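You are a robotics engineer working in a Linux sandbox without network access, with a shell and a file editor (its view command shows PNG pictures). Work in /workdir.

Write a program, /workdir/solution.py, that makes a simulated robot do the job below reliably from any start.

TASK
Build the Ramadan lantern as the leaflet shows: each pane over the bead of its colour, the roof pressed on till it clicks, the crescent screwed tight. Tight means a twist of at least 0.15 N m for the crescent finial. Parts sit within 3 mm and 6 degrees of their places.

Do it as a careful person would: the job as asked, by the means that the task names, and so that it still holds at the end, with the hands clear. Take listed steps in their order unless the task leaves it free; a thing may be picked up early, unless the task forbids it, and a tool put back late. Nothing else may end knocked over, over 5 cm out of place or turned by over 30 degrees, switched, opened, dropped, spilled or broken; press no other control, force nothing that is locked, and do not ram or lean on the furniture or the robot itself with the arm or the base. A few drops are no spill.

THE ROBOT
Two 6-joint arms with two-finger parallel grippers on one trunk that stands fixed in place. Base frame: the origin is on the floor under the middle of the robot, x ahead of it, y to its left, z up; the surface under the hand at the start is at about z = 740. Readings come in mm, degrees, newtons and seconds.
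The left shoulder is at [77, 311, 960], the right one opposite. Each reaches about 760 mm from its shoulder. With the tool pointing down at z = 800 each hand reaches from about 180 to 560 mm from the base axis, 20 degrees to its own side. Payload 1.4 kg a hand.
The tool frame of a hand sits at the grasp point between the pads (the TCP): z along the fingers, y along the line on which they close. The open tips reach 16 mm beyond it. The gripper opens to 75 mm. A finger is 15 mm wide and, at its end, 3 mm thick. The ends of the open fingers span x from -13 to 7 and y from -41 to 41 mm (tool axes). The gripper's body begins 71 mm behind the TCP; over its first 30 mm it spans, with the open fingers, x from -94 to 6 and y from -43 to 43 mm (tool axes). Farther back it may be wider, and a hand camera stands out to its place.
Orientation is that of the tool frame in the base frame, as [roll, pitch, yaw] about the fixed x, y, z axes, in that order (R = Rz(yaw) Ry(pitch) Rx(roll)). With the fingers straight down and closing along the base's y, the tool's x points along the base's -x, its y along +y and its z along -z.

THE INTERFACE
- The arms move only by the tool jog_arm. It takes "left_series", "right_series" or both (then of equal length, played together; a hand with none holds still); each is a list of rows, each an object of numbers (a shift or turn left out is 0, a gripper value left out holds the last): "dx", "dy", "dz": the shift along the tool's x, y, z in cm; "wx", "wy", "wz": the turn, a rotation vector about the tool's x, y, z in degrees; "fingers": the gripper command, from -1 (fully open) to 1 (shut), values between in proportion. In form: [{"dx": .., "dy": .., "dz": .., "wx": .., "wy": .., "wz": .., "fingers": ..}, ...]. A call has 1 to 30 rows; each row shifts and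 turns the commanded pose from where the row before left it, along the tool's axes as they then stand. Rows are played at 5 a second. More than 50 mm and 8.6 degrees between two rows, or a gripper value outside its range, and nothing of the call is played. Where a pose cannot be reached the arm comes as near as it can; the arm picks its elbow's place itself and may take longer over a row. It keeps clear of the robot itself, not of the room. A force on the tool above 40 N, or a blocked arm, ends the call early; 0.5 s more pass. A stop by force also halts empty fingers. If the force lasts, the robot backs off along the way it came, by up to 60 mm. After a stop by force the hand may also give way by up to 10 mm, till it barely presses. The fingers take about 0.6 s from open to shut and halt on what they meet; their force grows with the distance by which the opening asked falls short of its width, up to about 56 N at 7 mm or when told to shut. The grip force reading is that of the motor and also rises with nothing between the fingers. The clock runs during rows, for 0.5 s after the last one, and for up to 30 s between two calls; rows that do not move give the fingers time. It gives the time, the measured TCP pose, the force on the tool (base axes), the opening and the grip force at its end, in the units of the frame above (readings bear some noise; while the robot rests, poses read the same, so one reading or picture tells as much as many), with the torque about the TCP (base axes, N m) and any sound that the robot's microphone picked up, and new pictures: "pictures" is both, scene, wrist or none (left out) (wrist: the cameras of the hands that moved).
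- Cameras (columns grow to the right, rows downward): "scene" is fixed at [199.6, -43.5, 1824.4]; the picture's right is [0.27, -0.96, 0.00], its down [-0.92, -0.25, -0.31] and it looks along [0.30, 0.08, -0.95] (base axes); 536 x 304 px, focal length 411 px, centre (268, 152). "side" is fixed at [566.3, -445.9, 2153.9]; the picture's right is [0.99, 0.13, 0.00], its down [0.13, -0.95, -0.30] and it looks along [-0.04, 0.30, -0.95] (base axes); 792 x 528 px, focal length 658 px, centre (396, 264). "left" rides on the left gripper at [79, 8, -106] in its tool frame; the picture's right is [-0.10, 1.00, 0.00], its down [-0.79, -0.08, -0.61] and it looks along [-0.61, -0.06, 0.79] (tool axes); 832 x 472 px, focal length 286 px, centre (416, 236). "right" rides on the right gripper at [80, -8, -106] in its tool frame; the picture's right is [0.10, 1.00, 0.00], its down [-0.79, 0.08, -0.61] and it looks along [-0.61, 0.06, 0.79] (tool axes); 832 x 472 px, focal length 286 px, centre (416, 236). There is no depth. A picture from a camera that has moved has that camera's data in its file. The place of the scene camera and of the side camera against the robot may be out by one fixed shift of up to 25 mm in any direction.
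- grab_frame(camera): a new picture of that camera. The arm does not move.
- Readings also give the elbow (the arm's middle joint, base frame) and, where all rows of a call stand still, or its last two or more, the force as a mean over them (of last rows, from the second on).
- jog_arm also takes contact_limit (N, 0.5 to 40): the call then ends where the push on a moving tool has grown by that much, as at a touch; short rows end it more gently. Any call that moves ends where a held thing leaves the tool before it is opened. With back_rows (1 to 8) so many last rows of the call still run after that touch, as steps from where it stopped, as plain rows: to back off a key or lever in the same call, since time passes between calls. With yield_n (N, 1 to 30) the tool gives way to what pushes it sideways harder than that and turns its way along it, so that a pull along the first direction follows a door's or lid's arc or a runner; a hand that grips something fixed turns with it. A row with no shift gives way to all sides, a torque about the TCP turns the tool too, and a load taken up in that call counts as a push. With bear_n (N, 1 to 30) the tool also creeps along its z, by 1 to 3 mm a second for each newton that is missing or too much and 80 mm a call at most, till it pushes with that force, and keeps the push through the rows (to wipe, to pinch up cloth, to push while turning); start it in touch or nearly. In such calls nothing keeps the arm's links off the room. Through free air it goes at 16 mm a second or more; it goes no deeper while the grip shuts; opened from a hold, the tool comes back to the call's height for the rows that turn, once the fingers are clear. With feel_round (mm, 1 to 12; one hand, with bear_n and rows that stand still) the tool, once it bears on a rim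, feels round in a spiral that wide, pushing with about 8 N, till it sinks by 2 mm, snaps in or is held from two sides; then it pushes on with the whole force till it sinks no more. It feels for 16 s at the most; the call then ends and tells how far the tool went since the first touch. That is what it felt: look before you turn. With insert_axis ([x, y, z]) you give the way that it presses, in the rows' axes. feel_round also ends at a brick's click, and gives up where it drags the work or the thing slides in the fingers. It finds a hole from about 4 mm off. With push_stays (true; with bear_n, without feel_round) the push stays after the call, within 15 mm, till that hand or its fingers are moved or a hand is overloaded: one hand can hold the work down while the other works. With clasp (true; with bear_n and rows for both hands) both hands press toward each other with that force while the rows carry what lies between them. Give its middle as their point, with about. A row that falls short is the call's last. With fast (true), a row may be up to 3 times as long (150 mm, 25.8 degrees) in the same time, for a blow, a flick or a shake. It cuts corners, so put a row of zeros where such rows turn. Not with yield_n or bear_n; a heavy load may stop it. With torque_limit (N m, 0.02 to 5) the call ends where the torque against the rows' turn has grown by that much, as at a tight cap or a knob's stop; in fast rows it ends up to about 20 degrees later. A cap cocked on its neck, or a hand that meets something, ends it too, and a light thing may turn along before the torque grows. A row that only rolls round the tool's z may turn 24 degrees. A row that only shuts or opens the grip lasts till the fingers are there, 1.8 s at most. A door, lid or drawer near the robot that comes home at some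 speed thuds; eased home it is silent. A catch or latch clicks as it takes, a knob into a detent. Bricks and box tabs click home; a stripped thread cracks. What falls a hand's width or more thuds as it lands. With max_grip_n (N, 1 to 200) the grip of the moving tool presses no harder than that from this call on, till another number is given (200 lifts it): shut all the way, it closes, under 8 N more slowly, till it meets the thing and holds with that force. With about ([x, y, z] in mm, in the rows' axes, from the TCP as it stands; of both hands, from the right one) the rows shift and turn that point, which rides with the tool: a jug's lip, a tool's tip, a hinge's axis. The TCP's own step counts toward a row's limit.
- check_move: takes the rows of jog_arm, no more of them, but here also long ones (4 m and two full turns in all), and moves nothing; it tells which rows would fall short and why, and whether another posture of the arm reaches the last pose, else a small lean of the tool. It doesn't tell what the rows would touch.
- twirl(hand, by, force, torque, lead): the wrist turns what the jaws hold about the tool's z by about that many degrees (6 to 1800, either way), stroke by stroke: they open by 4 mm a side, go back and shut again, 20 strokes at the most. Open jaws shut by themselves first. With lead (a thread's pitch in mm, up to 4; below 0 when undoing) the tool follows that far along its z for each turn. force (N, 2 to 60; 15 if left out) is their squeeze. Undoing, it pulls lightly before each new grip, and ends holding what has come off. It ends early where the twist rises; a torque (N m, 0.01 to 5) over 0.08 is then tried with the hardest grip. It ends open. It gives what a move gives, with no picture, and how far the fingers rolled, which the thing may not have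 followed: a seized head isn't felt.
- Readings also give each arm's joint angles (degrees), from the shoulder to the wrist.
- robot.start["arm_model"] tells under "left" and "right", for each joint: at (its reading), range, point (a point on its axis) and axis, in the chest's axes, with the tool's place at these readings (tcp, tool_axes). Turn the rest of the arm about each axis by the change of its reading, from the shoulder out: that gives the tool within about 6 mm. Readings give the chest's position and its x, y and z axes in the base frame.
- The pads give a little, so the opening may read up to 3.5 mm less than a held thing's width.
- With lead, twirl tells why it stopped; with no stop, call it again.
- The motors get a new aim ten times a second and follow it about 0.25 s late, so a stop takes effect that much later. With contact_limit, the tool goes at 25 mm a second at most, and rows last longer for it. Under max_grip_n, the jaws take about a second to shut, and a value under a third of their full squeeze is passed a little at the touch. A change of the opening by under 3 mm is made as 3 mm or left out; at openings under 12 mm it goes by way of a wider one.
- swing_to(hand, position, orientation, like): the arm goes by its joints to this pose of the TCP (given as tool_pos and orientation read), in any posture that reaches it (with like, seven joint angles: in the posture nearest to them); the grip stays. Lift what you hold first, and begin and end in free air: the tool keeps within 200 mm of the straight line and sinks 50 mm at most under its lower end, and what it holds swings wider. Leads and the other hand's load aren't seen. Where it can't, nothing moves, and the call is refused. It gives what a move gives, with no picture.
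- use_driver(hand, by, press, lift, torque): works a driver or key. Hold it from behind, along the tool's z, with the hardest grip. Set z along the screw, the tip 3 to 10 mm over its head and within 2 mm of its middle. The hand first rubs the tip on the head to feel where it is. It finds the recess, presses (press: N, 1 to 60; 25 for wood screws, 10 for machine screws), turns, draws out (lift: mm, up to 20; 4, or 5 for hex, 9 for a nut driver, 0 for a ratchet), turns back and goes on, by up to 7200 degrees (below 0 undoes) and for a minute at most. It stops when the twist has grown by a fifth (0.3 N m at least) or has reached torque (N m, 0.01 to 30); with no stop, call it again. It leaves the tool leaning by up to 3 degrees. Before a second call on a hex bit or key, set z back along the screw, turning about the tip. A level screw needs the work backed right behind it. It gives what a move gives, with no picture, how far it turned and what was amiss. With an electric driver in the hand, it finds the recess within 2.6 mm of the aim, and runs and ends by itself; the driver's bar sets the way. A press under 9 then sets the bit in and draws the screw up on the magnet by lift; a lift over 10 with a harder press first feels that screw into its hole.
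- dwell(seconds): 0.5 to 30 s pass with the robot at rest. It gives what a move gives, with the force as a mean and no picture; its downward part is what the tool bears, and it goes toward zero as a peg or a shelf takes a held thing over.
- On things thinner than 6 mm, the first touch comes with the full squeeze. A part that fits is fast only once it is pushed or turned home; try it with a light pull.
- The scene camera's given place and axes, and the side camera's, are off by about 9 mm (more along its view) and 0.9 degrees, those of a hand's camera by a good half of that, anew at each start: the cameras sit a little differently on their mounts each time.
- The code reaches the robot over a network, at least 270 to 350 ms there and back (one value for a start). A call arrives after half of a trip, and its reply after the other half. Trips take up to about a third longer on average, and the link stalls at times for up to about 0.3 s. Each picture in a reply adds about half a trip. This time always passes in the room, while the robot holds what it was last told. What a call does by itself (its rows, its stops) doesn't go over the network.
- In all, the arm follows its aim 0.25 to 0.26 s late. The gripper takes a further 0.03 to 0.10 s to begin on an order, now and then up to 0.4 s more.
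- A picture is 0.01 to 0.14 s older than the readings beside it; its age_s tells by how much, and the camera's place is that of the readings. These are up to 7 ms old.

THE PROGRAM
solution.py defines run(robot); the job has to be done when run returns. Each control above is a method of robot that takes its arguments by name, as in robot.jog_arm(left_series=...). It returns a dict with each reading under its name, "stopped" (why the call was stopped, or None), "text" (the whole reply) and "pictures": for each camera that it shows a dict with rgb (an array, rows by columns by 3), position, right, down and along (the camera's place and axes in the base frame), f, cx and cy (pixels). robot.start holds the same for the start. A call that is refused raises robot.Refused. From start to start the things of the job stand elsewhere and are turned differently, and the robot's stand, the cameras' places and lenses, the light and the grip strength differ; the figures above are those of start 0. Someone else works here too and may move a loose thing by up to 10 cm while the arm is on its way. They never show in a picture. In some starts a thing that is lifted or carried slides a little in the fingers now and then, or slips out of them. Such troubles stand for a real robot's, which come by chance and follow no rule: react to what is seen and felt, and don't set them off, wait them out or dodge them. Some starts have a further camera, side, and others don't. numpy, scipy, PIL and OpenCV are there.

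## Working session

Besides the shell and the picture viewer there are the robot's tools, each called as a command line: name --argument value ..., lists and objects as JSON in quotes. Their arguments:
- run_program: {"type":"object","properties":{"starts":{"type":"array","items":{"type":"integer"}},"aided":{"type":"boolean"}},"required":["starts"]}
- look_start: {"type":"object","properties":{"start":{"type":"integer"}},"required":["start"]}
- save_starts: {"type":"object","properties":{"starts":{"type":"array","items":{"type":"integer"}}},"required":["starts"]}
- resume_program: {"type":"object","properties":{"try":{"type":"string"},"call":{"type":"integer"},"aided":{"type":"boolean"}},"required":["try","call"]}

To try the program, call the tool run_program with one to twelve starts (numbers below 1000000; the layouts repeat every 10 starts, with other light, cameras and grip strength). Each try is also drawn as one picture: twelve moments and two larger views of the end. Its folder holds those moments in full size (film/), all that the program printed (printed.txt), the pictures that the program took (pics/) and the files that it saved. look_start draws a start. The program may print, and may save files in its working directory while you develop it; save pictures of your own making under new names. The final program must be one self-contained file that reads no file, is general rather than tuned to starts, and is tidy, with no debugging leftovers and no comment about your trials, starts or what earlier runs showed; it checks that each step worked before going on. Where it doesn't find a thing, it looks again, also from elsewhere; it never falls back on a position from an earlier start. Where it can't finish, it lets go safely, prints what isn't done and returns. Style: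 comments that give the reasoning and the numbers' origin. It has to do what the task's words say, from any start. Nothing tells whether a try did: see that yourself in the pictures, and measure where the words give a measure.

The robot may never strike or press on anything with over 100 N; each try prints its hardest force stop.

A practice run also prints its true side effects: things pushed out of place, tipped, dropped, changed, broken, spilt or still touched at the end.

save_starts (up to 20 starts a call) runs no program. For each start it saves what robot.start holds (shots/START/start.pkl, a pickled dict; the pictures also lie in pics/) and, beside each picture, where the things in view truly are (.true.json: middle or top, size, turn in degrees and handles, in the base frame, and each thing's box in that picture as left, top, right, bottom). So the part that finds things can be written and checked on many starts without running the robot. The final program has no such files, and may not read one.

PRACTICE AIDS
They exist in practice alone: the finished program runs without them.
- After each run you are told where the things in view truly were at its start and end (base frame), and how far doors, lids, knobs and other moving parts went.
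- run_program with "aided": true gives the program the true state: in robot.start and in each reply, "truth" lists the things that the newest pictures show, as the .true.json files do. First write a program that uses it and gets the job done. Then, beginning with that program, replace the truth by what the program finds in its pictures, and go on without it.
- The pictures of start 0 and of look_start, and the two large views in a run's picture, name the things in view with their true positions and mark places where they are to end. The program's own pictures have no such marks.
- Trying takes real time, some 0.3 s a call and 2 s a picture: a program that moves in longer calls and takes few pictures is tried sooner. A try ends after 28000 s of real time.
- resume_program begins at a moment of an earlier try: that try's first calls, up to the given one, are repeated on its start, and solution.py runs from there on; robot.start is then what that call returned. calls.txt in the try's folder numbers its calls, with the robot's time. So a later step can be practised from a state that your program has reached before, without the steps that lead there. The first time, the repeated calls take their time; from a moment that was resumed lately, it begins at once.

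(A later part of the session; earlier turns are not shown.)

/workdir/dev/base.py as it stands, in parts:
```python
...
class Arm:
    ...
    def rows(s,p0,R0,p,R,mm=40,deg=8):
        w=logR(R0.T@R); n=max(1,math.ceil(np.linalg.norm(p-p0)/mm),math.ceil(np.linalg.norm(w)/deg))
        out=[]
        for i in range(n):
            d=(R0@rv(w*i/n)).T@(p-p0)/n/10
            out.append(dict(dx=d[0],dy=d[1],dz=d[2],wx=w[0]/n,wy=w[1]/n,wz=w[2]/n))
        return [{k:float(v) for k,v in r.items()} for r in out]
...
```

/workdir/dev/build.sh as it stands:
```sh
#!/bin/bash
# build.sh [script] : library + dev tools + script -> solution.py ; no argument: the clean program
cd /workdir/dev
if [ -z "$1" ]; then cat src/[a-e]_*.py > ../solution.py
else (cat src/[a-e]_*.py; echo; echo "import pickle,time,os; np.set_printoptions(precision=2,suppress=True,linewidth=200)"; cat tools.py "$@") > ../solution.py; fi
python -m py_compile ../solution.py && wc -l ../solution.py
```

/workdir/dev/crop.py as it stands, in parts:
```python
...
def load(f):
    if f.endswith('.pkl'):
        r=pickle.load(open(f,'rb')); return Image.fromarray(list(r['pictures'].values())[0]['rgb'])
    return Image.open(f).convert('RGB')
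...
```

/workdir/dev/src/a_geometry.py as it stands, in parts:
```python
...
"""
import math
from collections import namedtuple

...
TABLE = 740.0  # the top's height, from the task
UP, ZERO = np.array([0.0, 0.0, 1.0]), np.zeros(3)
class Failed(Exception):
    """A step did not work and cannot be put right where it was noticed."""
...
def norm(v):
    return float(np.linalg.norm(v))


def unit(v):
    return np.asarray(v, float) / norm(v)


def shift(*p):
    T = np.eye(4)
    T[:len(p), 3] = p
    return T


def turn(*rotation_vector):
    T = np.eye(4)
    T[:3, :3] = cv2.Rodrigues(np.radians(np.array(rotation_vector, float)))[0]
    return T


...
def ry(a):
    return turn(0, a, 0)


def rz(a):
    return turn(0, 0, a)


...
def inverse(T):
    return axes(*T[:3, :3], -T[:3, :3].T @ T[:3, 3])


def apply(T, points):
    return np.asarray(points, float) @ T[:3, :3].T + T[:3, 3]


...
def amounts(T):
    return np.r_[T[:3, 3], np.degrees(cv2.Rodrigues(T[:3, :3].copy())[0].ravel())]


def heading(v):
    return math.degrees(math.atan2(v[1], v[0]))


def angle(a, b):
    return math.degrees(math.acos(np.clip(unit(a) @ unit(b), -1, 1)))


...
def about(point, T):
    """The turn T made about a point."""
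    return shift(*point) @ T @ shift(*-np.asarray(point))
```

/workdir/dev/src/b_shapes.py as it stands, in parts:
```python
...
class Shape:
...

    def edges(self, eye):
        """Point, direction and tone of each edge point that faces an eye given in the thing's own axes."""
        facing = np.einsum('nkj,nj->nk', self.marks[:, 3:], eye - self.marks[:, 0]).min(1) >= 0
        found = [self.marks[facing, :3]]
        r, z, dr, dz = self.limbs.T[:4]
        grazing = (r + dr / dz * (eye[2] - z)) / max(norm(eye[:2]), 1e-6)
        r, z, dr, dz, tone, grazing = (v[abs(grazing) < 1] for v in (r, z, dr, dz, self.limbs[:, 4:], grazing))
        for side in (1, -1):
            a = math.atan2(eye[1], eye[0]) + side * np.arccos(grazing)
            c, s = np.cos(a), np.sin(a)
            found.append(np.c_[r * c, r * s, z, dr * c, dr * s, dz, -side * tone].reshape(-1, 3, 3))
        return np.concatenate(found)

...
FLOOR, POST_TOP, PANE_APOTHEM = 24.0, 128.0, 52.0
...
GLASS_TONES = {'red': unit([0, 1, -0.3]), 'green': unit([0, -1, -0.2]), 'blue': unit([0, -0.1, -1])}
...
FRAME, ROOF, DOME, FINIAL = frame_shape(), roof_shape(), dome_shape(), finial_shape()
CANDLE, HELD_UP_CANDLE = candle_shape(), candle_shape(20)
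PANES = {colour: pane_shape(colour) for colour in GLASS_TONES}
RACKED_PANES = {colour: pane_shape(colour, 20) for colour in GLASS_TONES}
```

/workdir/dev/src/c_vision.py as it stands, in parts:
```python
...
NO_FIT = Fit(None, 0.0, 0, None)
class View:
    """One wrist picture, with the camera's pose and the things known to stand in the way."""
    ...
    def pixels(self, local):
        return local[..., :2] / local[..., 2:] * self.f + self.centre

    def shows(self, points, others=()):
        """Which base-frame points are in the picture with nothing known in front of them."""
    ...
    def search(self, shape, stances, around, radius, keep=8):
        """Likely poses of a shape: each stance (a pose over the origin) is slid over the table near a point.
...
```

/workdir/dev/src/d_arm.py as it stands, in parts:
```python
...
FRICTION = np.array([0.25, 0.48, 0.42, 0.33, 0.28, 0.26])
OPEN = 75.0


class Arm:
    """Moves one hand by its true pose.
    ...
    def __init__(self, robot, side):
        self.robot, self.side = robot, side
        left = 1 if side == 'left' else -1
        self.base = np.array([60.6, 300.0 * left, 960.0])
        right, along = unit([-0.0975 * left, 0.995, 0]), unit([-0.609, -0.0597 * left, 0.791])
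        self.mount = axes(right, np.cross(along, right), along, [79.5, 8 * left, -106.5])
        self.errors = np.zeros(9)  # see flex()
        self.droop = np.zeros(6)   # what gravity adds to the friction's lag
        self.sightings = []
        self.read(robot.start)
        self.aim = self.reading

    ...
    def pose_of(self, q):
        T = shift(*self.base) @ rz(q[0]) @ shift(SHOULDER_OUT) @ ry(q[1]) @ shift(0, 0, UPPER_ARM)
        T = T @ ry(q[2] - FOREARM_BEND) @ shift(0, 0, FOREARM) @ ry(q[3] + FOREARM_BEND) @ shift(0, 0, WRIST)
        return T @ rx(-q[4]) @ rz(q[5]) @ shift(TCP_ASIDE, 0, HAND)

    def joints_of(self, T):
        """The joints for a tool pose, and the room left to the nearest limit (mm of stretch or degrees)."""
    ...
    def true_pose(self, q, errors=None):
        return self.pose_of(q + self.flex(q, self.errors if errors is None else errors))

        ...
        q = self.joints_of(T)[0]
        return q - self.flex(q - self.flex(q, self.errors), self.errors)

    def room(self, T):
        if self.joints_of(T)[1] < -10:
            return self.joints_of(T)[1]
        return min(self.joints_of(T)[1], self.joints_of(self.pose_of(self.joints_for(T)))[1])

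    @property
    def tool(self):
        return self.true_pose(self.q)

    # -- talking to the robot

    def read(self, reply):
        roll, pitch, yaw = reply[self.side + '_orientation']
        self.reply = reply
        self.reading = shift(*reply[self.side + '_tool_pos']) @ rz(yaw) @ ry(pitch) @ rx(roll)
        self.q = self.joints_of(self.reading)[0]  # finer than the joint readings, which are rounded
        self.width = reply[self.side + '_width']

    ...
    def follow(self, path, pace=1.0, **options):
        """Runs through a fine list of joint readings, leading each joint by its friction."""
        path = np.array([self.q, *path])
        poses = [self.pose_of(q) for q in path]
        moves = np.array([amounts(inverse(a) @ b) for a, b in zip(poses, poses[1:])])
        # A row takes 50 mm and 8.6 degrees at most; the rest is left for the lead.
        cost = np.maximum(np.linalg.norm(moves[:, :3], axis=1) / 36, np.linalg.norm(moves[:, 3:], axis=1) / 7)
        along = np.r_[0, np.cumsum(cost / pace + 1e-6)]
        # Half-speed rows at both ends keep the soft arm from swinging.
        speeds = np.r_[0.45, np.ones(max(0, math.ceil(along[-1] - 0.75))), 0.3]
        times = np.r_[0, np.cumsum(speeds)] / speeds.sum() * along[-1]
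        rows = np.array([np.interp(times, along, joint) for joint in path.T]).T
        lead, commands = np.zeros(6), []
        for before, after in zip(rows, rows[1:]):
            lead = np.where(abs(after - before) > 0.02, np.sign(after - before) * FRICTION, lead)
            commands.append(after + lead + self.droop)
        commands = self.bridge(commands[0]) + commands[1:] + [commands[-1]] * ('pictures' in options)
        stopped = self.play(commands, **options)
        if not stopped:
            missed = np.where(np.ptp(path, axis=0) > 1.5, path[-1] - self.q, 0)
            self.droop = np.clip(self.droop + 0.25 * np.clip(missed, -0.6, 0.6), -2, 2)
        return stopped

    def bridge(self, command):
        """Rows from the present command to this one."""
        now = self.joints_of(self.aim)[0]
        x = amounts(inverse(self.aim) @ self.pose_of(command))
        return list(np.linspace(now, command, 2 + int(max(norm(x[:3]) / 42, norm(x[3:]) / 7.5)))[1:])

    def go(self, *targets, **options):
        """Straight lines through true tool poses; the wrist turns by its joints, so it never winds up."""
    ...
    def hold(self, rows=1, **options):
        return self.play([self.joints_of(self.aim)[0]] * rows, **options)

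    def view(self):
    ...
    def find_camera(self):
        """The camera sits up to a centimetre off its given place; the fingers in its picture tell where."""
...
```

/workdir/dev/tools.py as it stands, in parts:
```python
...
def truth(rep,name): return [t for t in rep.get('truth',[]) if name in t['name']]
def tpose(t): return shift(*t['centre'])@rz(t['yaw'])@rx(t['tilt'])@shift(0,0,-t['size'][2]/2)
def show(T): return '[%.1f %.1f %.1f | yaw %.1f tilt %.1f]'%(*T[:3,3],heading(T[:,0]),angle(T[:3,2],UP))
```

```bash
cd /workdir/dev; python - <<'E'
import re
p='src/b_shapes.py'; s=open(p).read()
s=s.replace('''    def edges(self, eye):
        """Point, direction''','''    def joined(self, other, T, edges):
        """This shape with another one fixed to it at T; a turned surface has to stand on the axis."""
        s = copy.copy(self)
        s.solids = self.solids + [planes @ inverse(T) for planes in other.solids]
        if edges:
            marks = other.marks.copy()
            marks[:, 0], marks[:, [1, 3, 4]] = apply(T, marks[:, 0]), marks[:, [1, 3, 4]] @ T[:3, :3].T
            s.marks, s.limbs = np.r_[s.marks, marks], np.r_[s.limbs, other.limbs + [0, T[2, 3], 0, 0, 0, 0, 0]]
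        return s

    def gaps(self, points):
        """About how far each point lies outside the solids."""
        return np.min([(points @ planes[:, :3].T + planes[:, 3]).max(1) for planes in self.solids], axis=0)

    def edges(self, eye):
        """Point, direction''')
open(p,'w').write(s)
p='src/a_geometry.py'; s=open(p).read()
s=s.replace('import math\n','import copy\nimport itertools\nimport math\n')
open(p,'w').write(s)
p='src/d_arm.py'; s=open(p).read()
s=s.replace('''OPEN = 75.0
''','''STIFFNESS = np.array([80, 80, 80, 10, 10, 10])  # N m per radian, from the force and the lag when pressing
OPEN = 75.0
''')
s=s.replace('''        self.sightings = []
''','''        self.lead = np.zeros(6)    # on which side of its friction each joint's command stands
        self.sightings = []
        self.frame = None          # where this arm takes the lantern to be
''')
s=s.replace('''    @property
    def tool(self):
        return self.true_pose(self.q)
''','''    def jacobian(self, point):
        """How a point given in the tool's axes moves, in mm for a degree of each joint."""
        return np.array([apply(self.true_pose(self.q + d), point) - apply(self.true_pose(self.q - d), point)
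                         for d in np.eye(6) / 2]).T

    @property
    def tool(self):
        return self.true_pose(self.q)

    @property
    def command(self):
        return self.joints_of(self.aim)[0]
''')
s=s.replace('''        lead, commands = np.zeros(6), []
        for before, after in zip(rows, rows[1:]):
            lead = np.where(abs(after - before) > 0.02, np.sign(after - before) * FRICTION, lead)
            commands.append(after + lead + self.droop)
''','''        commands = []
        for before, after in zip(rows, rows[1:]):
            self.lead = np.where(abs(after - before) > 0.02, np.sign(after - before), self.lead)
            commands.append(after + self.lead * FRICTION + self.droop)
''')
s=s.replace('''        now = self.joints_of(self.aim)[0]
        x = amounts(inverse(self.aim) @ self.pose_of(command))
        return list(np.linspace(now, command,''','''        x = amounts(inverse(self.aim) @ self.pose_of(command))
        return list(np.linspace(self.command, command,''')
s=s.replace('''        return self.play([self.joints_of(self.aim)[0]] * rows, **options)
''','''        return self.play([self.command] * rows, **options)

    def settle(self, point, target, within=0.6):
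        """Brings a point of the tool onto a target by the three big joints, which stick less than the wrist's."""
        for _ in range(5):
            error = target - apply(self.tool, point)
            if norm(error * [1, 1, 0.3]) < within:
                return
            rates = self.jacobian(point)[:, :3]
            move = np.r_[np.linalg.lstsq(rates.T @ np.diag([1, 1, 0.1]) @ rates + np.eye(3), rates.T @ (error * [1, 1, 0.1]),
                                         rcond=None)[0], 0, 0, 0]
            move[abs(move) < 0.04] = 0
            lead = np.where(move != 0, np.sign(move), self.lead) * [1, 1, 1, 0, 0, 0]
            # A joint that turns round must first cross its friction; going short of that is put right next time.
            self.play(self.bridge(self.command + move + 0.85 * (lead - self.lead) * FRICTION))
            self.lead = lead

    def press(self, point, force, rows=6, **options):
        """Builds up a force at a point of the tool by commanding each joint as far ahead as its spring needs."""
        torque = np.degrees(self.jacobian(point)).T @ force / 1000
        command = self.q + self.droop + np.degrees(torque / STIFFNESS)
        return self.play(list(np.linspace(self.command, command, rows + 1)[1:]), **options)
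''')
open(p,'w').write(s)
E
cat > src/e_job.py <<'E'


# ---------------------------------------------------------------- the job

# grip: the TCP's height on the part; width: what the fingers read on it; opening and force: for taking it;
# turns: the turns about its axis that leave it the same; sides: those at which it can be gripped;
# pitch: the tool's pitch that suits it best, 180 being straight down.
Part = namedtuple('Part', 'shape resting grip width opening force turns sides pitch')
ANY = tuple(range(0, 360, 15))
CANDLE_PART = Part(CANDLE, HELD_UP_CANDLE, 76, 20, 44, 15, ANY, ANY, 160)
PANE_PARTS = {colour: Part(PANES[colour], RACKED_PANES[colour], 100, 52, 68, 20, (0, 180), (90, 270), 155)
              for colour in PANES}
ROOF_PART = Part(ROOF, ROOF, 58, 46, 70, 200, ANY[::4], ANY, 165)
DOME_PART = Part(DOME, DOME, 19, 56, 75, 25, ANY, ANY, 150)
FINIAL_PART = Part(FINIAL, FINIAL, 9, 24, 50, 40, ANY, ANY, 160)
# The corners of the gripper's body, from the task, and of the camera's housing.
BULK = np.array([*itertools.product((-94, 6), (-43, 43), (-71, -101)),
                 *(apply(shift(80, 0, -106) @ ry(-37.6), p) for p in itertools.product((-24, 24), (-32, 32), (-30, 4)))])


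def outlook(target, distance, azimuth, elevation):
    """The tool pose whose camera sees a point from so far, in the part of its picture that the fingers leave free."""
    return shift(*target) @ rz(azimuth) @ ry(90 + elevation) @ shift(0, 0, -distance) @ ry(17) @ shift(-80, 0, 106)


def level(T):
    return shift(*T[:3, 3]) @ rz(heading(T[:, 0]))


class Job:
    def __init__(self, robot):
        self.left, self.right = Arm(robot, 'left'), Arm(robot, 'right')
        self.lantern = FRAME   # grows as parts are put on
        self.stand = 0         # counts the frame's moves
        self.beads = np.zeros((3, 3))

    # -- getting about

    def raised(self, arm, T, height):
        """T lifted to a height, and tipped up as far as the arm needs to reach that."""
        T = shift(0, 0, max(0, height - T[2, 3])) @ T
        across = np.cross(unit([*(T[:2, 3] - arm.base[:2]), 0]), UP)
        ways = [shift(*np.cross(across, UP) * back) @ about(T[:3, 3], turn(*across * tip)) @ T
                for back in (0, 40, 80) for tip in (0, 10, 20, 30, 45)]
        return next((way for way in ways if arm.room(way) > 8), ways[-1])

    def travel(self, arm, target, height, **options):
        """Goes to a pose by way of a safe height."""
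        way = [self.raised(arm, T, height) for T in (arm.tool, target) if T[2, 3] < height - 5]
        return arm.go(*way, target, **options)

    def park(self, arm):
        self.travel(arm, shift(260, 1.2 * arm.base[1], 1020) @ ry(160), 1000)

    # -- the frame

    def see_lantern(self, arm, others=()):
        view = arm.view()
        fit = view.fit(self.lantern, arm.frame, 4, (10, 10, 10, 2, 2, 3), others)
        if fit.score < 0.6:
            raise Failed('the lantern is not where it was')
        arm.frame = fit.pose
        return view, fit

    def find_frame(self, arm, around, radius):
        view = arm.view()
        stances = [shift(0, 0, TABLE) @ rz(a) for a in range(0, 60, 6)]
        fits = [view.fit(self.lantern, T, 6, (20, 20, 20, 5, 5, 6)) for T in view.search(self.lantern, stances, around, radius)]
        return max([NO_FIT, *(f for f in fits if f.count > 200)], key=lambda f: f.score)

    def calibrate(self, arm, views):
        for azimuth, elevation, distance in views:
            middle = arm.frame[:3, 3] + 60 * UP
            poses = [outlook(middle, distance + more, heading(middle - arm.base) + azimuth * less, elevation)
                     for less in (1, 0.7, 0.4) for more in (0, 40, 80)]
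            poses = [T for T in poses if arm.room(T) > 10 and T[2, 3] > 920]
            if not poses:
                continue
            arm.go(poses[0], width=10, pictures='wrist')
            view = arm.view()
            fit = view.fit(self.lantern, arm.frame, 4)
            fit = max(fit, self.find_frame(arm, middle, 0 if fit.score > 0.6 else 120), key=lambda f: f.score)
            if fit.score > 0.6:
                turned = 60 * round(heading((inverse(arm.frame) @ fit.pose)[:, 0]) / 60)
                fit = view.fit(self.lantern, fit.pose @ rz(-turned), 1.5)
                self.read_beads(view, fit.pose)
                seen = inverse(view.camera) @ fit.pose
                arm.calibrate(seen, fit.info, self.stand)
                arm.frame = arm.tool @ arm.mount @ seen

    def read_beads(self, view, frame):
        for k in range(6):
            bead = apply(frame @ rz(60 * k), [[x, 74 + y, 19 - y] for x in (-2, 0, 2) for y in (-2, 0, 2)])
            if view.shows(bead, [(self.lantern, frame)]).all():
                column, row = np.rint(view.pixels(apply(inverse(view.camera), bead))).astype(int).T
                self.beads[k % 3] += [*np.median(view.tones[row, column], axis=0)[1:], 1]

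    def faces(self):
        """The first of the two opposite faces for each colour: the order that best explains the beads' hues."""
        hues = self.beads[:, :2] / np.maximum(self.beads[:, 2:], 1)
        order = max(itertools.permutations(range(3)),
                    key=lambda order: sum(hues[k] @ tone[1:] for k, tone in zip(order, GLASS_TONES.values())))
        return dict(zip(GLASS_TONES, order))

    def draw_frame_near(self, arm):
        """Pulls the frame by a post to where both arms reach its top with room to spare."""
        goal = np.array([290, np.clip(0, arm.frame[1, 3] - 40, arm.frame[1, 3] + 100), TABLE])
        pull = shift(*(goal - level(arm.frame)[:3, 3]) * [1, 1, 0])

        def merit(grasp):
            T = arm.frame @ grasp
            return min(arm.room(T), arm.room(shift(0, 0, 45) @ T), arm.room(pull @ T), 15) \
                - 0.1 * angle(pull[:3, 3], T[:3, 3] - arm.frame[:3, 3] - 112 * UP) - 0.1 * angle(T[:3, 2], -UP)

        grasp = max((rz(60 * k) @ shift(59, 0, 112) @ rz(180) @ ry(pitch) for k in range(6) for pitch in range(120, 161, 5)),
                    key=merit)
        self.travel(arm, shift(0, 0, 45) @ arm.frame @ grasp, 930, width=50, pictures='wrist')
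        self.see_lantern(arm)
        arm.go(arm.frame @ grasp, pace=0.5)
        arm.hold(width=0, max_grip_n=40)
        held = inverse(arm.tool) @ arm.frame
        arm.go(shift(0, 0, 2) @ pull @ arm.tool, pace=0.5)
        arm.frame = arm.tool @ held
        arm.go(arm.tool)
        arm.hold(width=50)
        arm.go(shift(0, 0, 60) @ arm.tool, pictures='wrist')
        self.stand += 1

    # -- taking a part

    def plan(self, arm, part, pose, seat, entry):
        """The grasp, in the part's axes, that the arm manages best both here and over the lantern."""
        def ease(T):
            q = arm.joints_of(T)[0]
            return min(arm.room(T), 20) - 0.03 * abs(q[5]) - 0.03 * abs(q[4])

        def setting(grasp):
            goals = [arm.frame @ seat @ rz(a) @ grasp for a in part.turns]
            return max(min(ease(T), ease(shift(0, 0, entry + 25 - seat[2, 3]) @ T)) for T in goals)

        options = []
        for side, pitch in itertools.product(part.sides, range(90, 216, 5)):
            grasp = shift(0, 0, part.grip) @ rz(side) @ ry(pitch)
            T = pose @ grasp
            if apply(T, BULK)[:, 2].min() > TABLE + 22 and arm.joints_of(T)[1] > 0:
                options.append((min(ease(T), ease(shift(0, 0, 45) @ T)), 0.2 * abs(pitch - part.pitch), grasp))
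        best, chosen = -30, None
        for taking, cost, grasp in sorted(options, key=lambda option: option[1] - option[0]):
            if taking - cost <= best:
                break
            merit = min(taking, setting(grasp)) - cost
            if merit > best and merit + cost > 0:
                best, chosen = merit, grasp
        return chosen

    def take(self, arm, part, pose, grasp):
        self.travel(arm, shift(0, 0, 45) @ pose @ grasp, 930, width=part.opening, pictures='wrist')
        fit = arm.view().fit(part.resting, pose, 8)
        target = fit.pose @ grasp
        arm.go(shift(0, 0, 22) @ target, pictures='wrist')
        fit = arm.view().fit(part.resting, fit.pose, 4)
        target = fit.pose @ grasp
        arm.go(target, pace=0.3)
        arm.settle(ZERO, target[:3, 3], 1.5)
        held = inverse(arm.tool) @ fit.pose
        arm.hold(width=0, max_grip_n=part.force)
        arm.go(shift(0, 0, 35) @ arm.tool, pace=0.4)
        return held

    def see_held(self, arm, part, held, spread=4):
        fit = arm.view().fit(part.shape, arm.tool @ held, spread, (5, 5, 5, 5, 5, 5))
        return inverse(arm.tool) @ fit.pose

    def line_up(self, arm, part, held, seat, entry):
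        """Brings the part over its place; returns the pose in the fingers and the seat as it is turned."""
        seat = max((seat @ rz(a) for a in part.turns), key=lambda T: self.comfort(arm, arm.frame @ T @ inverse(held), entry - seat[2, 3]))

        def goal(gap):
            return shift(0, 0, entry + gap - seat[2, 3]) @ arm.frame @ seat

        self.travel(arm, goal(25) @ inverse(held), 880 + part.grip, pictures='wrist')
        for attempt in range(6):
            held = self.see_held(arm, part, held, 8 if attempt == 0 else 3)
            self.see_lantern(arm, [(part.shape, arm.tool @ held)])
            error = amounts(inverse(goal(6)) @ arm.tool @ held)
            log('line', error, amounts(inverse(inverse(held))))
            if attempt and norm(error[:2]) < 0.9 and norm(error[3:]) < 1.5:
                break
            if attempt == 0 or norm(error[3:]) >= 1.5:
                arm.go(goal(6) @ inverse(held), pace=0.4)
            arm.settle(held[:3, 3], goal(6)[:3, 3])
        return held, seat

    def comfort(self, arm, T, rise):
        q = arm.joints_of(T)[0]
        return min(arm.room(T), arm.room(shift(0, 0, rise + 25) @ T), 20) - 0.03 * abs(q[5]) - 0.03 * abs(q[4])

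    def lower(self, arm, held, target, pace=0.15):
        stopped = arm.go(target @ inverse(held), pace=pace)
        log('lower', stopped, amounts(inverse(target) @ arm.tool @ held), arm.reply[arm.side + '_ft_force'])
E
cat >> tools.py <<'E'
# ---- run-time logging
LOG=[]; NCALL=[0]
def log(*a):
    print('#%d'%NCALL[0],*[round(x,2) if isinstance(x,float) else x for x in a],flush=True)
def note(kind,**k):
    with open('log.pkl','ab') as f: pickle.dump(dict(kind=kind,call=NCALL[0],**k),f)
class Logged:
    def __init__(s,robot): s.r=robot; s.start=robot.start; s.Refused=robot.Refused; s.truth={}; s.keep(robot.start)
    def keep(s,rep):
        if rep.get('truth'): s.truth=rep['truth']
    def __getattr__(s,name):
        def call(**k):
            rep=getattr(s.r,name)(**k); NCALL[0]+=1; s.keep(rep)
            note('call',name=name,args=k,rep={a:b for a,b in rep.items() if a!='pictures'})
            if rep.get('stopped'): log('STOP',rep['stopped'])
            extra=[l for l in rep['text'].split('\n') if not l.startswith(('time','left_','right_','chest','truth')) and l.strip() and 'picture' not in l]
            if extra and not rep.get('stopped'): log('TEXT',' / '.join(extra)[:300])
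            return rep
        return call
def instrument():
    fit0=View.fit; play0=Arm.play; view0=Arm.view
    def view(s):
        v=view0(s); v.tag=(NCALL[0],s.side,s.width,s.tool); return v
    def fit(s,shape,guess,*a,**k):
        f=fit0(s,shape,guess,*a,**k)
        if f.pose is not None: note('fit',name=shape.name,tag=getattr(s,'tag',None),camera=s.camera,f=s.f,guess=guess,pose=f.pose,score=f.score,count=f.count,info=f.info,caller=sys._getframe(1).f_code.co_name)
        return f
    def play(s,commands,*a,**k):
        r=play0(s,commands,*a,**k); note('play',side=s.side,command=s.command,q=s.q,lead=s.lead,droop=s.droop,errors=s.errors); return r
    View.fit=fit; Arm.play=play; Arm.view=view
def save_state(job,name,**more):
    st=dict(call=NCALL[0],job={k:v for k,v in job.__dict__.items() if k not in('left','right','lantern','robot')},lantern=job.lantern.__dict__,more=more,
            arms={a.side:{k:v for k,v in a.__dict__.items() if k not in('robot','reply')} for a in (job.left,job.right)})
    pickle.dump(st,open('state_%s.pkl'%name,'wb')); log('STATE',name)
def load_state(job,path):
    st=pickle.load(open(path,'rb')); job.__dict__.update(st['job']); job.lantern=copy.copy(FRAME); job.lantern.__dict__=st['lantern']; NCALL[0]=st['call']
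    for a in (job.left,job.right): a.__dict__.update(st['arms'][a.side])
    return st['more']
def records(run):
    out=[]
    with open('/workdir/runs/%s/log.pkl'%run,'rb') as f:
        while True:
            try: out.append(pickle.load(f))
            except EOFError: return out
E
sed -i 's/import pickle,time,os;/import pickle,time,os,sys;/' build.sh
cat > x_one.py <<'E'
def tfit(job,arm,R,name,shape,pick=None):
    """look at a thing known from the truth and fit it"""
    ts=[t for t in R.start['truth']+list(R.truth) if name in t['name'] and 'board' not in t['name']]
    t=pick(ts) if pick else ts[-1]; T=tpose(t); c=apply(T,shape.middle)
    P=[outlook(c,d,heading(c-arm.base),e) for d in (250,300,350) for e in (55,45)]
    job.travel(arm,[p for p in P if arm.room(p)>10 and p[2,3]>920][0],950,width=10,pictures='wrist')
    v=arm.view(); C=v.search(shape,[shift(0,0,T[2,3])@shift(*-T[:3,3])@T],T[:2,3],0,keep=1)
    f=v.fit(shape,C[0],5); log(name,f.score,f.count,show(f.pose),show(T)); return f.pose
def run(robot):
    instrument(); R=Logged(robot); job=Job(R); start=int(os.getcwd().split('start')[-1])
    for a in (job.left,job.right): a.find_camera()
    for a in (job.left,job.right): job.park(a)
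    a=job.right
    a.go(outlook([480,-60,780],400,25,45),width=10,pictures='wrist')
    f=job.find_frame(a,(480,-60),200); log('frame',f.score,f.count,show(f.pose),truth(robot.start,'frame')[0]['centre']); a.frame=f.pose
    job.calibrate(a,[(0,50,300),(-45,45,280),(40,60,280)]); log(a.errors,show(a.frame))
    job.draw_frame_near(a); log('drawn',show(a.frame),truth(a.reply,'frame')[0]['centre'])
    V=[(0,55,260),(-60,45,280),(50,65,260)]
    job.calibrate(a,V); log(a.errors,show(a.frame))
    if start%2:
        job.park(a); a=job.left; a.frame=job.right.frame
        job.calibrate(a,[(0,50,330),(60,45,280),(-50,65,260),(20,70,230)]); log(a.errors,show(a.frame),job.beads[:,:2]/job.beads[:,2:],job.faces())
        save_state(job,'cal')
        P=CANDLE_PART; pose=tfit(job,a,R,'candle',P.resting); seat=shift(0,0,FLOOR)
        g=job.plan(a,P,pose,seat,128); log('grasp',amounts(g))
        held=job.take(a,P,pose,g); log('width',a.width)
        job.travel(a,shift(0,0,140)@a.frame@shift(0,0,P.grip)@rz(heading(a.frame[:3,3]-a.base)-heading(a.frame[:,0]))@ry(160),980)
        held,seat=job.line_up(a,P,held,seat,46)
        job.lower(a,held,a.frame@seat); a.hold(width=P.opening,pictures='wrist'); a.go(shift(0,0,90)@a.tool,pictures='wrist')
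        log(truth(a.reply,'candle'),truth(a.reply,'frame'))
        job.lantern=job.lantern.joined(CANDLE,seat,False); save_state(job,'candle')
        for c,k in job.faces().items():
            for j in (0,1):
                P=PANE_PARTS[c]; ts=sorted([t for t in robot.start['truth'] if t['name']==c+' pane'],key=lambda t:t['centre'][0])
                pose=tfit(job,a,R,c,P.resting,lambda _:ts[j]); seat=rz(60*k+180*j)@shift(0,PANE_APOTHEM,FLOOR)
                g=job.plan(a,P,pose,seat,128); log('grasp',angle(g[:3,2],UP))
                held=job.take(a,P,pose,g); log('width',a.width)
                held,seat=job.line_up(a,P,held,seat,128)
                job.lower(a,held,shift(0,0,90)@a.frame@seat); job.lower(a,held,shift(0,0,25)@a.frame@seat,.3)
                a.hold(width=P.opening); a.go(shift(0,0,60)@a.tool,pictures='wrist')
                v,f=job.see_lantern(a); f=v.fit(P.shape,a.frame@seat,3,others=[(job.lantern,a.frame)]); log('seated',f.score,f.count,amounts(inverse(a.frame@seat)@f.pose),[t['centre'] for t in truth(a.reply,c)])
                job.lantern=job.lantern.joined(P.shape,seat,False); save_state(job,c+str(j))
    else:
        save_state(job,'cal')
        P=ROOF_PART; pose=tfit(job,a,R,'roof',P.resting); seat=shift(0,0,120)
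        g=job.plan(a,P,pose,seat,128); log('grasp',angle(g[:3,2],UP))
        held=job.take(a,P,pose,g); log('width',a.width)
        held,seat=job.line_up(a,P,held,seat,128); save_state(job,'roofover',held=held,seat=seat)
        job.lower(a,held,a.frame@seat)
        for F in (5,10,15,20,25,30,35):
            a.press(held[:3,3],-F*UP,3); log('press',F,amounts(inverse(a.frame@seat)@a.tool@held),a.reply['right_ft_force'])
            if 'click' in a.reply['text']: break
        a.press(held[:3,3],ZERO); a.hold(width=P.opening); a.go(shift(0,0,80)@a.tool,pictures='wrist'); log(truth(a.reply,'roof'),truth(a.reply,'frame'))
        save_state(job,'roof',seat=seat)
E
./build.sh x_one.py
```

```text
1000 ../solution.py
```

run_program --starts '[103,104]' --aided true

```text
start 103: the program ran to its end; ended at 349 s after 179 calls; force stops 0; side effects: none; picture: runs/010_start103/film.png
truly, at the start (base frame, mm): lantern frame middle [564.0, -31.0, 804.0], turned -11.0 degrees; tall wax candle middle [406.0, 275.0, 795.0], turned -80.0 degrees; red pane middle [470.0, 286.0, 803.0], turned -80.0 degrees; green pane middle [457.0, 361.0, 803.0], turned -80.0 degrees; blue pane middle [483.0, 212.0, 803.0], turned -80.0 degrees; red pane middle [529.0, 374.0, 803.0], turned -80.0 degrees; green pane middle [555.0, 224.0, 803.0], turned -80.0 degrees; blue pane middle [542.0, 299.0, 803.0], turned -80.0 degrees; copper dome middle [515.0, -321.0, 773.0], turned -173.0 degrees; lantern roof middle [401.0, -477.0, 803.0], turned -64.0 degrees; crescent finial middle [378.0, -323.0, 753.0], turned 56.0 degrees; pane board middle [475.0, 287.0, 756.0], turned -80.0 degrees; roof board middle [485.0, -346.0, 746.0], turned -84.0 degrees
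truly, at the end (base frame, mm): lantern frame middle [309.0, 5.0, 804.0], turned -12.0 degrees; tall wax candle middle [309.0, 5.0, 807.0], turned -132.0 degrees; red pane middle [298.0, -46.0, 815.0], turned 168.0 degrees; green pane middle [270.0, 39.0, 815.0], turned -132.0 degrees; blue pane middle [260.0, -11.0, 815.0], turned -72.0 degrees; red pane middle [320.0, 55.0, 815.0], turned 168.0 degrees; green pane middle [347.0, -30.0, 815.0], turned -132.0 degrees; blue pane middle [406.0, 44.0, 778.0], turned 21.0 degrees; copper dome middle [515.0, -321.0, 773.0], turned -173.0 degrees; lantern roof middle [401.0, -477.0, 803.0], turned -64.0 degrees; crescent finial middle [378.0, -323.0, 753.0], turned 56.0 degrees; pane board middle [475.0, 287.0, 756.0], turned -80.0 degrees; roof board middle [485.0, -346.0, 746.0], turned -84.0 degrees
[ 0.03  0.48  0.73 -0.04  0.24  0.48] [  41.29    0.28   90.38  113.39 -112.88  -24.79]
#158 TEXT left joints allow a turn about the tool's z of: [210.0, -30.0]
#158 lower None [ 0.93  1.97  3.33  0.65 -0.3  -0.21] [1.7, -0.6, 2.1]
#159 TEXT left joints allow a turn about the tool's z of: [210.0, -30.0]
#159 lower None [-0.45  4.17  2.38  0.64 -0.03  0.02] [-0.6, -0.4, 1.0]
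#160 TEXT left joints allow a turn about the tool's z of: [210.0, -30.0]
#161 TEXT left joints allow a turn about the tool's z of: [210.0, -30.0]
#161 seated 0.71 26 [-0.03  4.14 -7.94 -1.25  0.24 -0.33] [[260.0, -11.0, 815.0], [542.0, 299.0, 803.0]]
#161 STATE blue0
#162 TEXT left joints allow a turn about the tool's z of: [120.0, -120.0]
#162 blue 1.0 100 [537.7 299.0 745.4 | yaw -79.6 tilt 0.4] [542.0 299.0 752.0 | yaw -80.0 tilt 0.0]
#162 grasp 145.0
#163 TEXT left joints allow a turn about the tool's z of: [130.0, -110.0]
#164 TEXT left joints allow a turn about the tool's z of: [130.0, -110.0]
#165 TEXT left joints allow a turn about the tool's z of: [130.0, -110.0]
#166 TEXT left joints allow a turn about the tool's z of: [130.0, -110.0]
#167 TEXT left joints allow a turn about the tool's z of: [130.0, -110.0]
#167 width 51.1
#168 TEXT left joints allow a turn about the tool's z of: [190.0, -50.0]
#168 line [-1.95 -1.14 14.86  0.46  0.71  1.23] [  58.41   -0.09   87.82  105.88 -107.95  -33.49]
#169 TEXT left joints allow a turn about the tool's z of: [190.0, -50.0]
#170 TEXT left joints allow a turn about the tool's z of: [190.0, -50.0]
#171 TEXT left joints allow a turn about the tool's z of: [190.0, -50.0]
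#172 TEXT left joints allow a turn about the tool's z of: [190.0, -50.0]
#173 TEXT left joints allow a turn about the tool's z of: [190.0, -50.0]
#174 TEXT left joints allow a turn about the tool's z of: [190.0, -50.0]
#175 TEXT taken
#175 line [ 0.68  0.41 -0.44  0.77  0.03 -0.11] [  58.23   -0.1    87.78  105.99 -108.14  -33.3 ]
#176 TEXT left joints allow a turn about the tool's z of: [190.0, -50.0]
#176 lower None [ 2.27  8.02 12.35  2.06 -0.3  -0.11] [1.1, -3.6, 8.6]
#177 TEXT left joints allow a turn about the tool's z of: [190.0, -50.0]
#177 lower None [20.08 76.1  55.   12.61 -6.22  4.69] [6.1, 5.2, 11.8]
#178 TEXT left joints allow a turn about the tool's z of: [190.0, -50.0]
#179 TEXT left joints allow a turn about the tool's z of: [190.0, -50.0]
#179 seated 0.06 27 [-0.    0.1   0.37 -0.02  0.21 -0.21] [[260.0, -11.0, 815.0], [406.0, 44.0, 778.0]]
#179 STATE blue1

start 104: the program ran to its end; ended at 95 s after 46 calls; force stops 0; side effects: none; picture: runs/010_start104/film.png
truly, at the start (base frame, mm): lantern frame middle [516.0, -16.0, 804.0], turned 88.0 degrees; tall wax candle middle [412.0, 324.0, 795.0], turned -85.0 degrees; red pane middle [477.0, 330.0, 803.0], turned -85.0 degrees; green pane middle [470.0, 406.0, 803.0], turned -85.0 degrees; blue pane middle [483.0, 254.0, 803.0], turned -85.0 degrees; red pane middle [543.0, 412.0, 803.0], turned -85.0 degrees; green pane middle [556.0, 261.0, 803.0], turned -85.0 degrees; blue pane middle [549.0, 336.0, 803.0], turned -85.0 degrees; copper dome middle [518.0, -421.0, 773.0], turned -132.0 degrees; lantern roof middle [396.0, -270.0, 808.0], turned -59.0 degrees; crescent finial middle [384.0, -438.0, 749.0], turned -109.0 degrees; roof board middle [485.0, -300.0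, 746.0], turned -90.0 degrees; pane board middle [482.0, 331.0, 756.0], turned -85.0 degrees
truly, at the end (base frame, mm): lantern frame middle [310.0, -51.0, 804.0], turned 26.0 degrees; tall wax candle middle [412.0, 324.0, 795.0], turned -85.0 degrees; red pane middle [477.0, 330.0, 803.0], turned -85.0 degrees; green pane middle [470.0, 406.0, 803.0], turned -85.0 degrees; blue pane middle [483.0, 254.0, 803.0], turned -85.0 degrees; red pane middle [543.0, 412.0, 803.0], turned -85.0 degrees; green pane middle [556.0, 261.0, 803.0], turned -85.0 degrees; blue pane middle [549.0, 336.0, 803.0], turned -85.0 degrees; copper dome middle [518.0, -421.0, 773.0], turned -132.0 degrees; lantern roof middle [310.0, -51.0, 916.0], turned -34.0 degrees; crescent finial middle [384.0, -438.0, 749.0], turned -109.0 degrees; pane board middle [482.0, 331.0, 756.0], turned -85.0 degrees; roof board middle [485.0, -300.0, 746.0], turned -90.0 degrees
ints allow a turn about the tool's z of: [120.0, -120.0]
#29 TEXT taken
#29 line [ 1.6   0.35 -2.12 -0.54  0.34 -0.75] [  15.25    0.18   55.58  102.12 -132.6   -13.46]
#30 TEXT right joints allow a turn about the tool's z of: [120.0, -120.0]
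#31 TEXT right joints allow a turn about the tool's z of: [120.0, -120.0]
#32 TEXT right joints allow a turn about the tool's z of: [120.0, -120.0]
#33 TEXT right joints allow a turn about the tool's z of: [120.0, -120.0]
#34 TEXT right joints allow a turn about the tool's z of: [120.0, -120.0]
#35 TEXT taken
#35 line [ 0.28 -0.76  0.38  0.28 -0.13 -0.26] [  15.26    0.17   55.57  102.12 -132.59  -13.49]
#35 STATE roofover
#36 TEXT right joints allow a turn about the tool's z of: [120.0, -120.0]
#36 lower None [-1.08 -0.26  2.53 -0.04 -0.17  0.11] [-0.2, 0.8, 2.9]
#37 TEXT right joints allow a turn about the tool's z of: [120.0, -120.0]
#37 press 5 [-0.72 -0.8   2.34 -0.15 -0.25  0.18] [-0.9, -0.4, 3.3]
#38 TEXT right joints allow a turn about the tool's z of: [120.0, -120.0]
#38 press 10 [-0.66 -1.24  1.74 -0.15 -0.24  0.18] [-0.1, 0.5, 9.6]
#39 TEXT right joints allow a turn about the tool's z of: [120.0, -120.0]
#39 press 15 [-0.78 -1.7   0.95 -0.24 -0.13  0.21] [-0.2, 0.9, 13.2]
#40 TEXT right joints allow a turn about the tool's z of: [120.0, -120.0]
#40 press 20 [-0.97 -1.99  0.43 -0.14 -0.15  0.21] [0.3, 0.4, 18.8]
#41 TEXT right joints allow a turn about the tool's z of: [120.0, -120.0] / heard: snap
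#41 press 25 [-1.42 -2.17 -1.45 -0.24 -0.13  0.41] [0.8, 0.4, 22.0]
#42 TEXT right joints allow a turn about the tool's z of: [120.0, -120.0]
#42 press 30 [-1.68 -4.86 -6.28 -0.83 -0.02  0.41] [-0.1, 1.3, 26.0]
#43 TEXT right joints allow a turn about the tool's z of: [120.0, -120.0]
#43 press 35 [-2.15 -4.76 -7.39 -0.74 -0.04  0.61] [0.1, 0.6, 31.0]
#44 TEXT right joints allow a turn about the tool's z of: [120.0, -120.0]
#45 TEXT right joints allow a turn about the tool's z of: [120.0, -120.0]
#46 TEXT right joints allow a turn about the tool's z of: [120.0, -120.0]
#46 [{'name': 'lantern roof', 'centre': [310.0, -51.0, 916.0], 'size': [141.0, 122.0, 112.0], 'yaw': -34.0, 'tilt': 0, 'foot_top_z': [860.0, 972.0]}, {'name': 'roof board', 'centre': [485.0, -300.0, 746.0], 'size': [260.0, 180.0, 12.0], 'yaw': -90.0, 'tilt': 0, 'foot_top_z': [740.0, 752.0]}] [{'name': 'lantern frame', 'centre': [310.0, -51.0, 804.0], 'size': [173.0, 150.0, 128.0], 'yaw': 26.0, 'tilt': 0, 'foot_top_z': [740.0, 868.0]}]
#46 STATE roof
```

```bash
cd /workdir; grep -v "TEXT" runs/010_start103/printed.txt | cut -c1-200; grep -v "TEXT" runs/010_start104/printed.txt | cut -c1-200 | head -14; grep TEXT runs/010_start10[34]/printed.txt | grep -v "taken$" | sed 's/[a-z]* joints allow a turn about the tool.s z of: \[[^]]*\]//' | grep -v "TEXT *$" | cut -c1-200
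```

```text
#3 frame 0.9 514 [565.0 -26.3 741.1 | yaw 46.1 tilt 2.5] [564.0, -31.0, 804.0]
#5 [ 0.   -0.06  0.09  0.57 -1.13 -2.53  0.43 -0.14 -0.17] [563.1 -35.8 740.5 | yaw 47.9 tilt 0.0]
#12 drawn [310.6 -1.3 746.6 | yaw 46.3 tilt 2.9] [309.0, 5.0, 804.0]
#15 [ 0.    0.56 -0.24  0.74 -1.47 -2.29 -0.56 -0.52  0.11] [308.0 0.7 739.9 | yaw 47.1 tilt 0.6]
#20 [-0.    0.28  0.19  2.04 -0.31 -0.8   0.14 -0.03  0.16] [301.5 3.5 739.5 | yaw 48.4 tilt 0.1] [[-0.36  0.26]
 [-0.24 -0.3 ]
 [ 0.19  0.43]] {'red': 2, 'green': 0, 'blue': 1}
#20 STATE cal
#21 candle 0.99 76 [395.2 275.7 754.0 | yaw -80.0 tilt 0.3] [406.0 275.0 752.0 | yaw -80.0 tilt 0.0]
#21 grasp [  0.     0.    76.   -99.37 129.5   17.52]
#26 width 19.1
#28 line [-2.75  1.02 20.92  1.04  0.69 -0.26] [  22.52    0.93   69.39   99.8  -129.64  -15.76]
#35 line [-0.36  0.02 -0.37  0.04 -0.4   0.3 ] [  22.25    0.65   69.24   99.95 -130.02  -16.13]
#36 lower None [ 0.27 -0.91  1.66 -0.03  0.11  0.06] [0.7, 0.1, 4.4]
#38 [{'name': 'tall wax candle', 'centre': [309.0, 5.0, 807.0], 'size': [20.0, 20.0, 86.0], 'yaw': -132.0, 'tilt': 0, 'foot_top_z': [764.0, 850.0]}] [{'name': 'lantern frame', 'centre': [309.0, 5.0, 8
#38 STATE candle
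#39 red 0.98 100 [466.2 287.1 742.9 | yaw -79.6 tilt 1.0] [470.0 286.0 752.0 | yaw -80.0 tilt 0.0]
#39 grasp 155.0
#49 width 50.4
#50 line [ 1.89 -6.61 18.66 -1.16 -0.01  0.7 ] [  47.75    0.08   90.14  112.76 -113.05  -25.58]
#57 line [ 2.49 -0.45 -2.94 -0.48 -0.41  0.03] [  47.62    0.08   90.19  112.67 -113.23  -25.43]
#63 line [-1.28  0.98  2.3   0.21  0.39 -0.13] [  47.59    0.09   90.2   113.01 -113.    -25.52]
#67 line [ 0.88 -0.96 -0.35 -0.12  0.05  0.14] [  47.61    0.05   90.21  112.87 -113.07  -25.53]
#70 line [-0.25 -0.07 -1.09  0.    0.2   0.15] [  47.59    0.05   90.21  112.84 -113.12  -25.5 ]
#71 lower None [-1.11  2.24 -1.16  0.4   0.09  0.22] [0.4, -1.2, 1.2]
#72 lower None [-0.18  3.06  4.29  0.39 -0.17  0.19] [-0.7, -0.5, 2.0]
#74 seated 1.0 27 [ 0.    0.46  0.11 -0.13 -0.53  0.55] [[298.0, -46.0, 815.0], [529.0, 374.0, 803.0]]
#74 STATE red0
#75 red 0.97 100 [525.5 375.5 743.9 | yaw -79.6 tilt 0.5] [529.0 374.0 752.0 | yaw -80.0 tilt 0.0]
#75 grasp 155.0
#81 width 51.1
#82 line [ 0.63 -3.15 21.23 -3.12  0.44 -0.3 ] [  39.14   -0.13   91.58  114.01 -112.6   -25.5 ]
#89 line [ 0.05  0.85 -0.1   0.33  0.16  0.11] [  38.91   -0.19   91.49  113.97 -113.    -25.27]
#90 lower None [-0.58  3.15  1.41  0.83  0.15 -0.07] [-0.1, -0.7, 0.8]
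#91 lower None [ 0.39  4.65  1.07  0.95  0.04 -0.71] [-1.7, 0.8, 0.6]
#93 seated 0.94 40 [-0.01  3.97 -3.37  0.79 -0.08  0.13] [[298.0, -46.0, 815.0], [320.0, 56.0, 815.0]]
#93 STATE red1
#94 green 0.96 100 [453.7 362.9 743.3 | yaw -79.4 tilt 0.6] [457.0 361.0 752.0 | yaw -80.0 tilt 0.0]
#94 grasp 155.0
#99 width 51.1
#100 line [ 0.08 -3.61 18.4  -2.53  1.07 -1.98] [  40.66    1.63   90.46  114.21 -109.85  -25.93]
#105 line [ 0.51  0.46 -0.51 -0.02 -0.05  0.79] [  40.55    1.56   90.08  113.32 -110.92  -25.56]
#106 lower None [-0.29  4.29  1.95  0.37  0.    0.03] [0.5, -0.8, 1.4]
#107 lower None [ 1.49  5.85  4.35  0.97  0.09 -0.53] [1.3, -0.3, 2.1]
#109 seated 0.89 26 [-0.    1.24 -3.47 -0.4   0.19 -0.26] [[270.0, 39.0, 815.0], [555.0, 224.0, 803.0]]
#109 STATE green0
#110 green 1.0 100 [553.5 222.8 743.2 | yaw -79.5 tilt 0.4] [555.0 224.0 752.0 | yaw -80.0 tilt 0.0]
#110 grasp 155.0
#117 width 51.1
#118 line [-3.69 -1.38 20.72 -2.43  0.13  0.97] [  44.38   -0.17   91.85  112.02 -112.52  -26.56]
#125 line [ 1.08 -0.17 -0.53  0.11 -0.08 -0.47] [  44.17   -0.2    91.88  112.26 -112.54  -26.46]
#131 line [ 1.38  1.36  0.32  0.32 -0.08 -0.16] [  44.18   -0.23   91.92  112.1  -112.64  -26.46]
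#134 line [ 0.4  -0.11 -1.14  0.39  0.    0.14] [  44.21   -0.12   91.58  112.05 -112.82  -26.05]
#135 lower None [ 0.43  2.71  1.92  0.49 -0.11 -0.1 ] [-1.0, 1.0, -0.3]
#136 lower None [ 1.33  4.25  2.98  0.98 -0.19  0.05] [-0.3, -1.1, 0.9]
#138 seated 0.97 40 [ 0.01  3.12 -2.08  0.8  -0.07  0.18] [[270.0, 39.0, 815.0], [347.0, -30.0, 815.0]]
#138 STATE green1
#139 blue 0.96 100 [478.4 210.3 745.1 | yaw -79.7 tilt 0.4] [483.0 212.0 752.0 | yaw -80.0 tilt 0.0]
#139 grasp 155.0
#145 width 51.1
#146 line [ 0.59 -6.65 19.61 -0.99  0.49 -0.56] [  41.25    0.12   90.55  113.48 -112.89  -24.96]
#149 line [ 0.89 -1.88 -1.01 -0.29  0.02  0.24] [  41.28    0.22   90.41  113.46 -112.83  -24.87]
#155 line [ 1.27  1.67  3.29 -0.18 -0.2   0.6 ] [  41.23    0.24   90.55  113.24 -112.9   -24.8 ]
#157 line [ 0.03  0.48  0.73 -0.04  0.24  0.48] [  41.29    0.28   90.38  113.39 -112.88  -24.79]
#158 lower None [ 0.93  1.97  3.33  0.65 -0.3  -0.21] [1.7, -0.6, 2.1]
#159 lower None [-0.45  4.17  2.38  0.64 -0.03  0.02] [-0.6, -0.4, 1.0]
#161 seated 0.71 26 [-0.03  4.14 -7.94 -1.25  0.24 -0.33] [[260.0, -11.0, 815.0], [542.0, 299.0, 803.0]]
#161 STATE blue0
#162 blue 1.0 100 [537.7 299.0 745.4 | yaw -79.6 tilt 0.4] [542.0 299.0 752.0 | yaw -80.0 tilt 0.0]
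#162 grasp 145.0
#167 width 51.1
#168 line [-1.95 -1.14 14.86  0.46  0.71  1.23] [  58.41   -0.09   87.82  105.88 -107.95  -33.49]
#175 line [ 0.68  0.41 -0.44  0.77  0.03 -0.11] [  58.23   -0.1    87.78  105.99 -108.14  -33.3 ]
#176 lower None [ 2.27  8.02 12.35  2.06 -0.3  -0.11] [1.1, -3.6, 8.6]
#177 lower None [20.08 76.1  55.   12.61 -6.22  4.69] [6.1, 5.2, 11.8]
#179 seated 0.06 27 [-0.    0.1   0.37 -0.02  0.21 -0.21] [[260.0, -11.0, 815.0], [406.0, 44.0, 778.0]]
#179 STATE blue1
#3 frame 0.69 439 [523.3 -2.5 745.7 | yaw 31.9 tilt 1.9] [516.0, -16.0, 804.0]
#5 [-0.   -0.4   1.06  0.87 -0.    3.67  0.21  0.08  0.01] [509.3 -12.5 740.6 | yaw 28.0 tilt 0.3]
#12 drawn [306.4 9.3 744.4 | yaw 26.3 tilt 2.7] [310.0, -51.0, 804.0]
#15 [ 0.    0.54 -0.02  1.58 -0.37  4.56 -0.97 -0.11 -0.51] [302.8 -50.3 739.1 | yaw 25.6 tilt 0.3]
#15 STATE cal
#16 roof 0.82 391 [387.7 -272.6 749.3 | yaw -60.9 tilt 1.3] [396.0 -270.0 752.0 | yaw -59.0 tilt 0.0]
#16 grasp 165.0
#21 width 46.7
#22 line [-2.17 -5.75 17.9  -0.35  0.49  1.27] [  15.3     0.24   55.56  102.02 -132.58  -13.46]
#29 line [ 1.6   0.35 -2.12 -0.54  0.34 -0.75] [  15.25    0.18   55.58  102.12 -132.6   -13.46]
#35 line [ 0.28 -0.76  0.38  0.28 -0.13 -0.26] [  15.26    0.17   55.57  102.12 -132.59  -13.49]
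#35 STATE roofover
#36 lower None [-1.08 -0.26  2.53 -0.04 -0.17  0.11] [-0.2, 0.8, 2.9]
#37 press 5 [-0.72 -0.8   2.34 -0.15 -0.25  0.18] [-0.9, -0.4, 3.3]
runs/010_start104/printed.txt:#41 TEXT  / heard: snap
```

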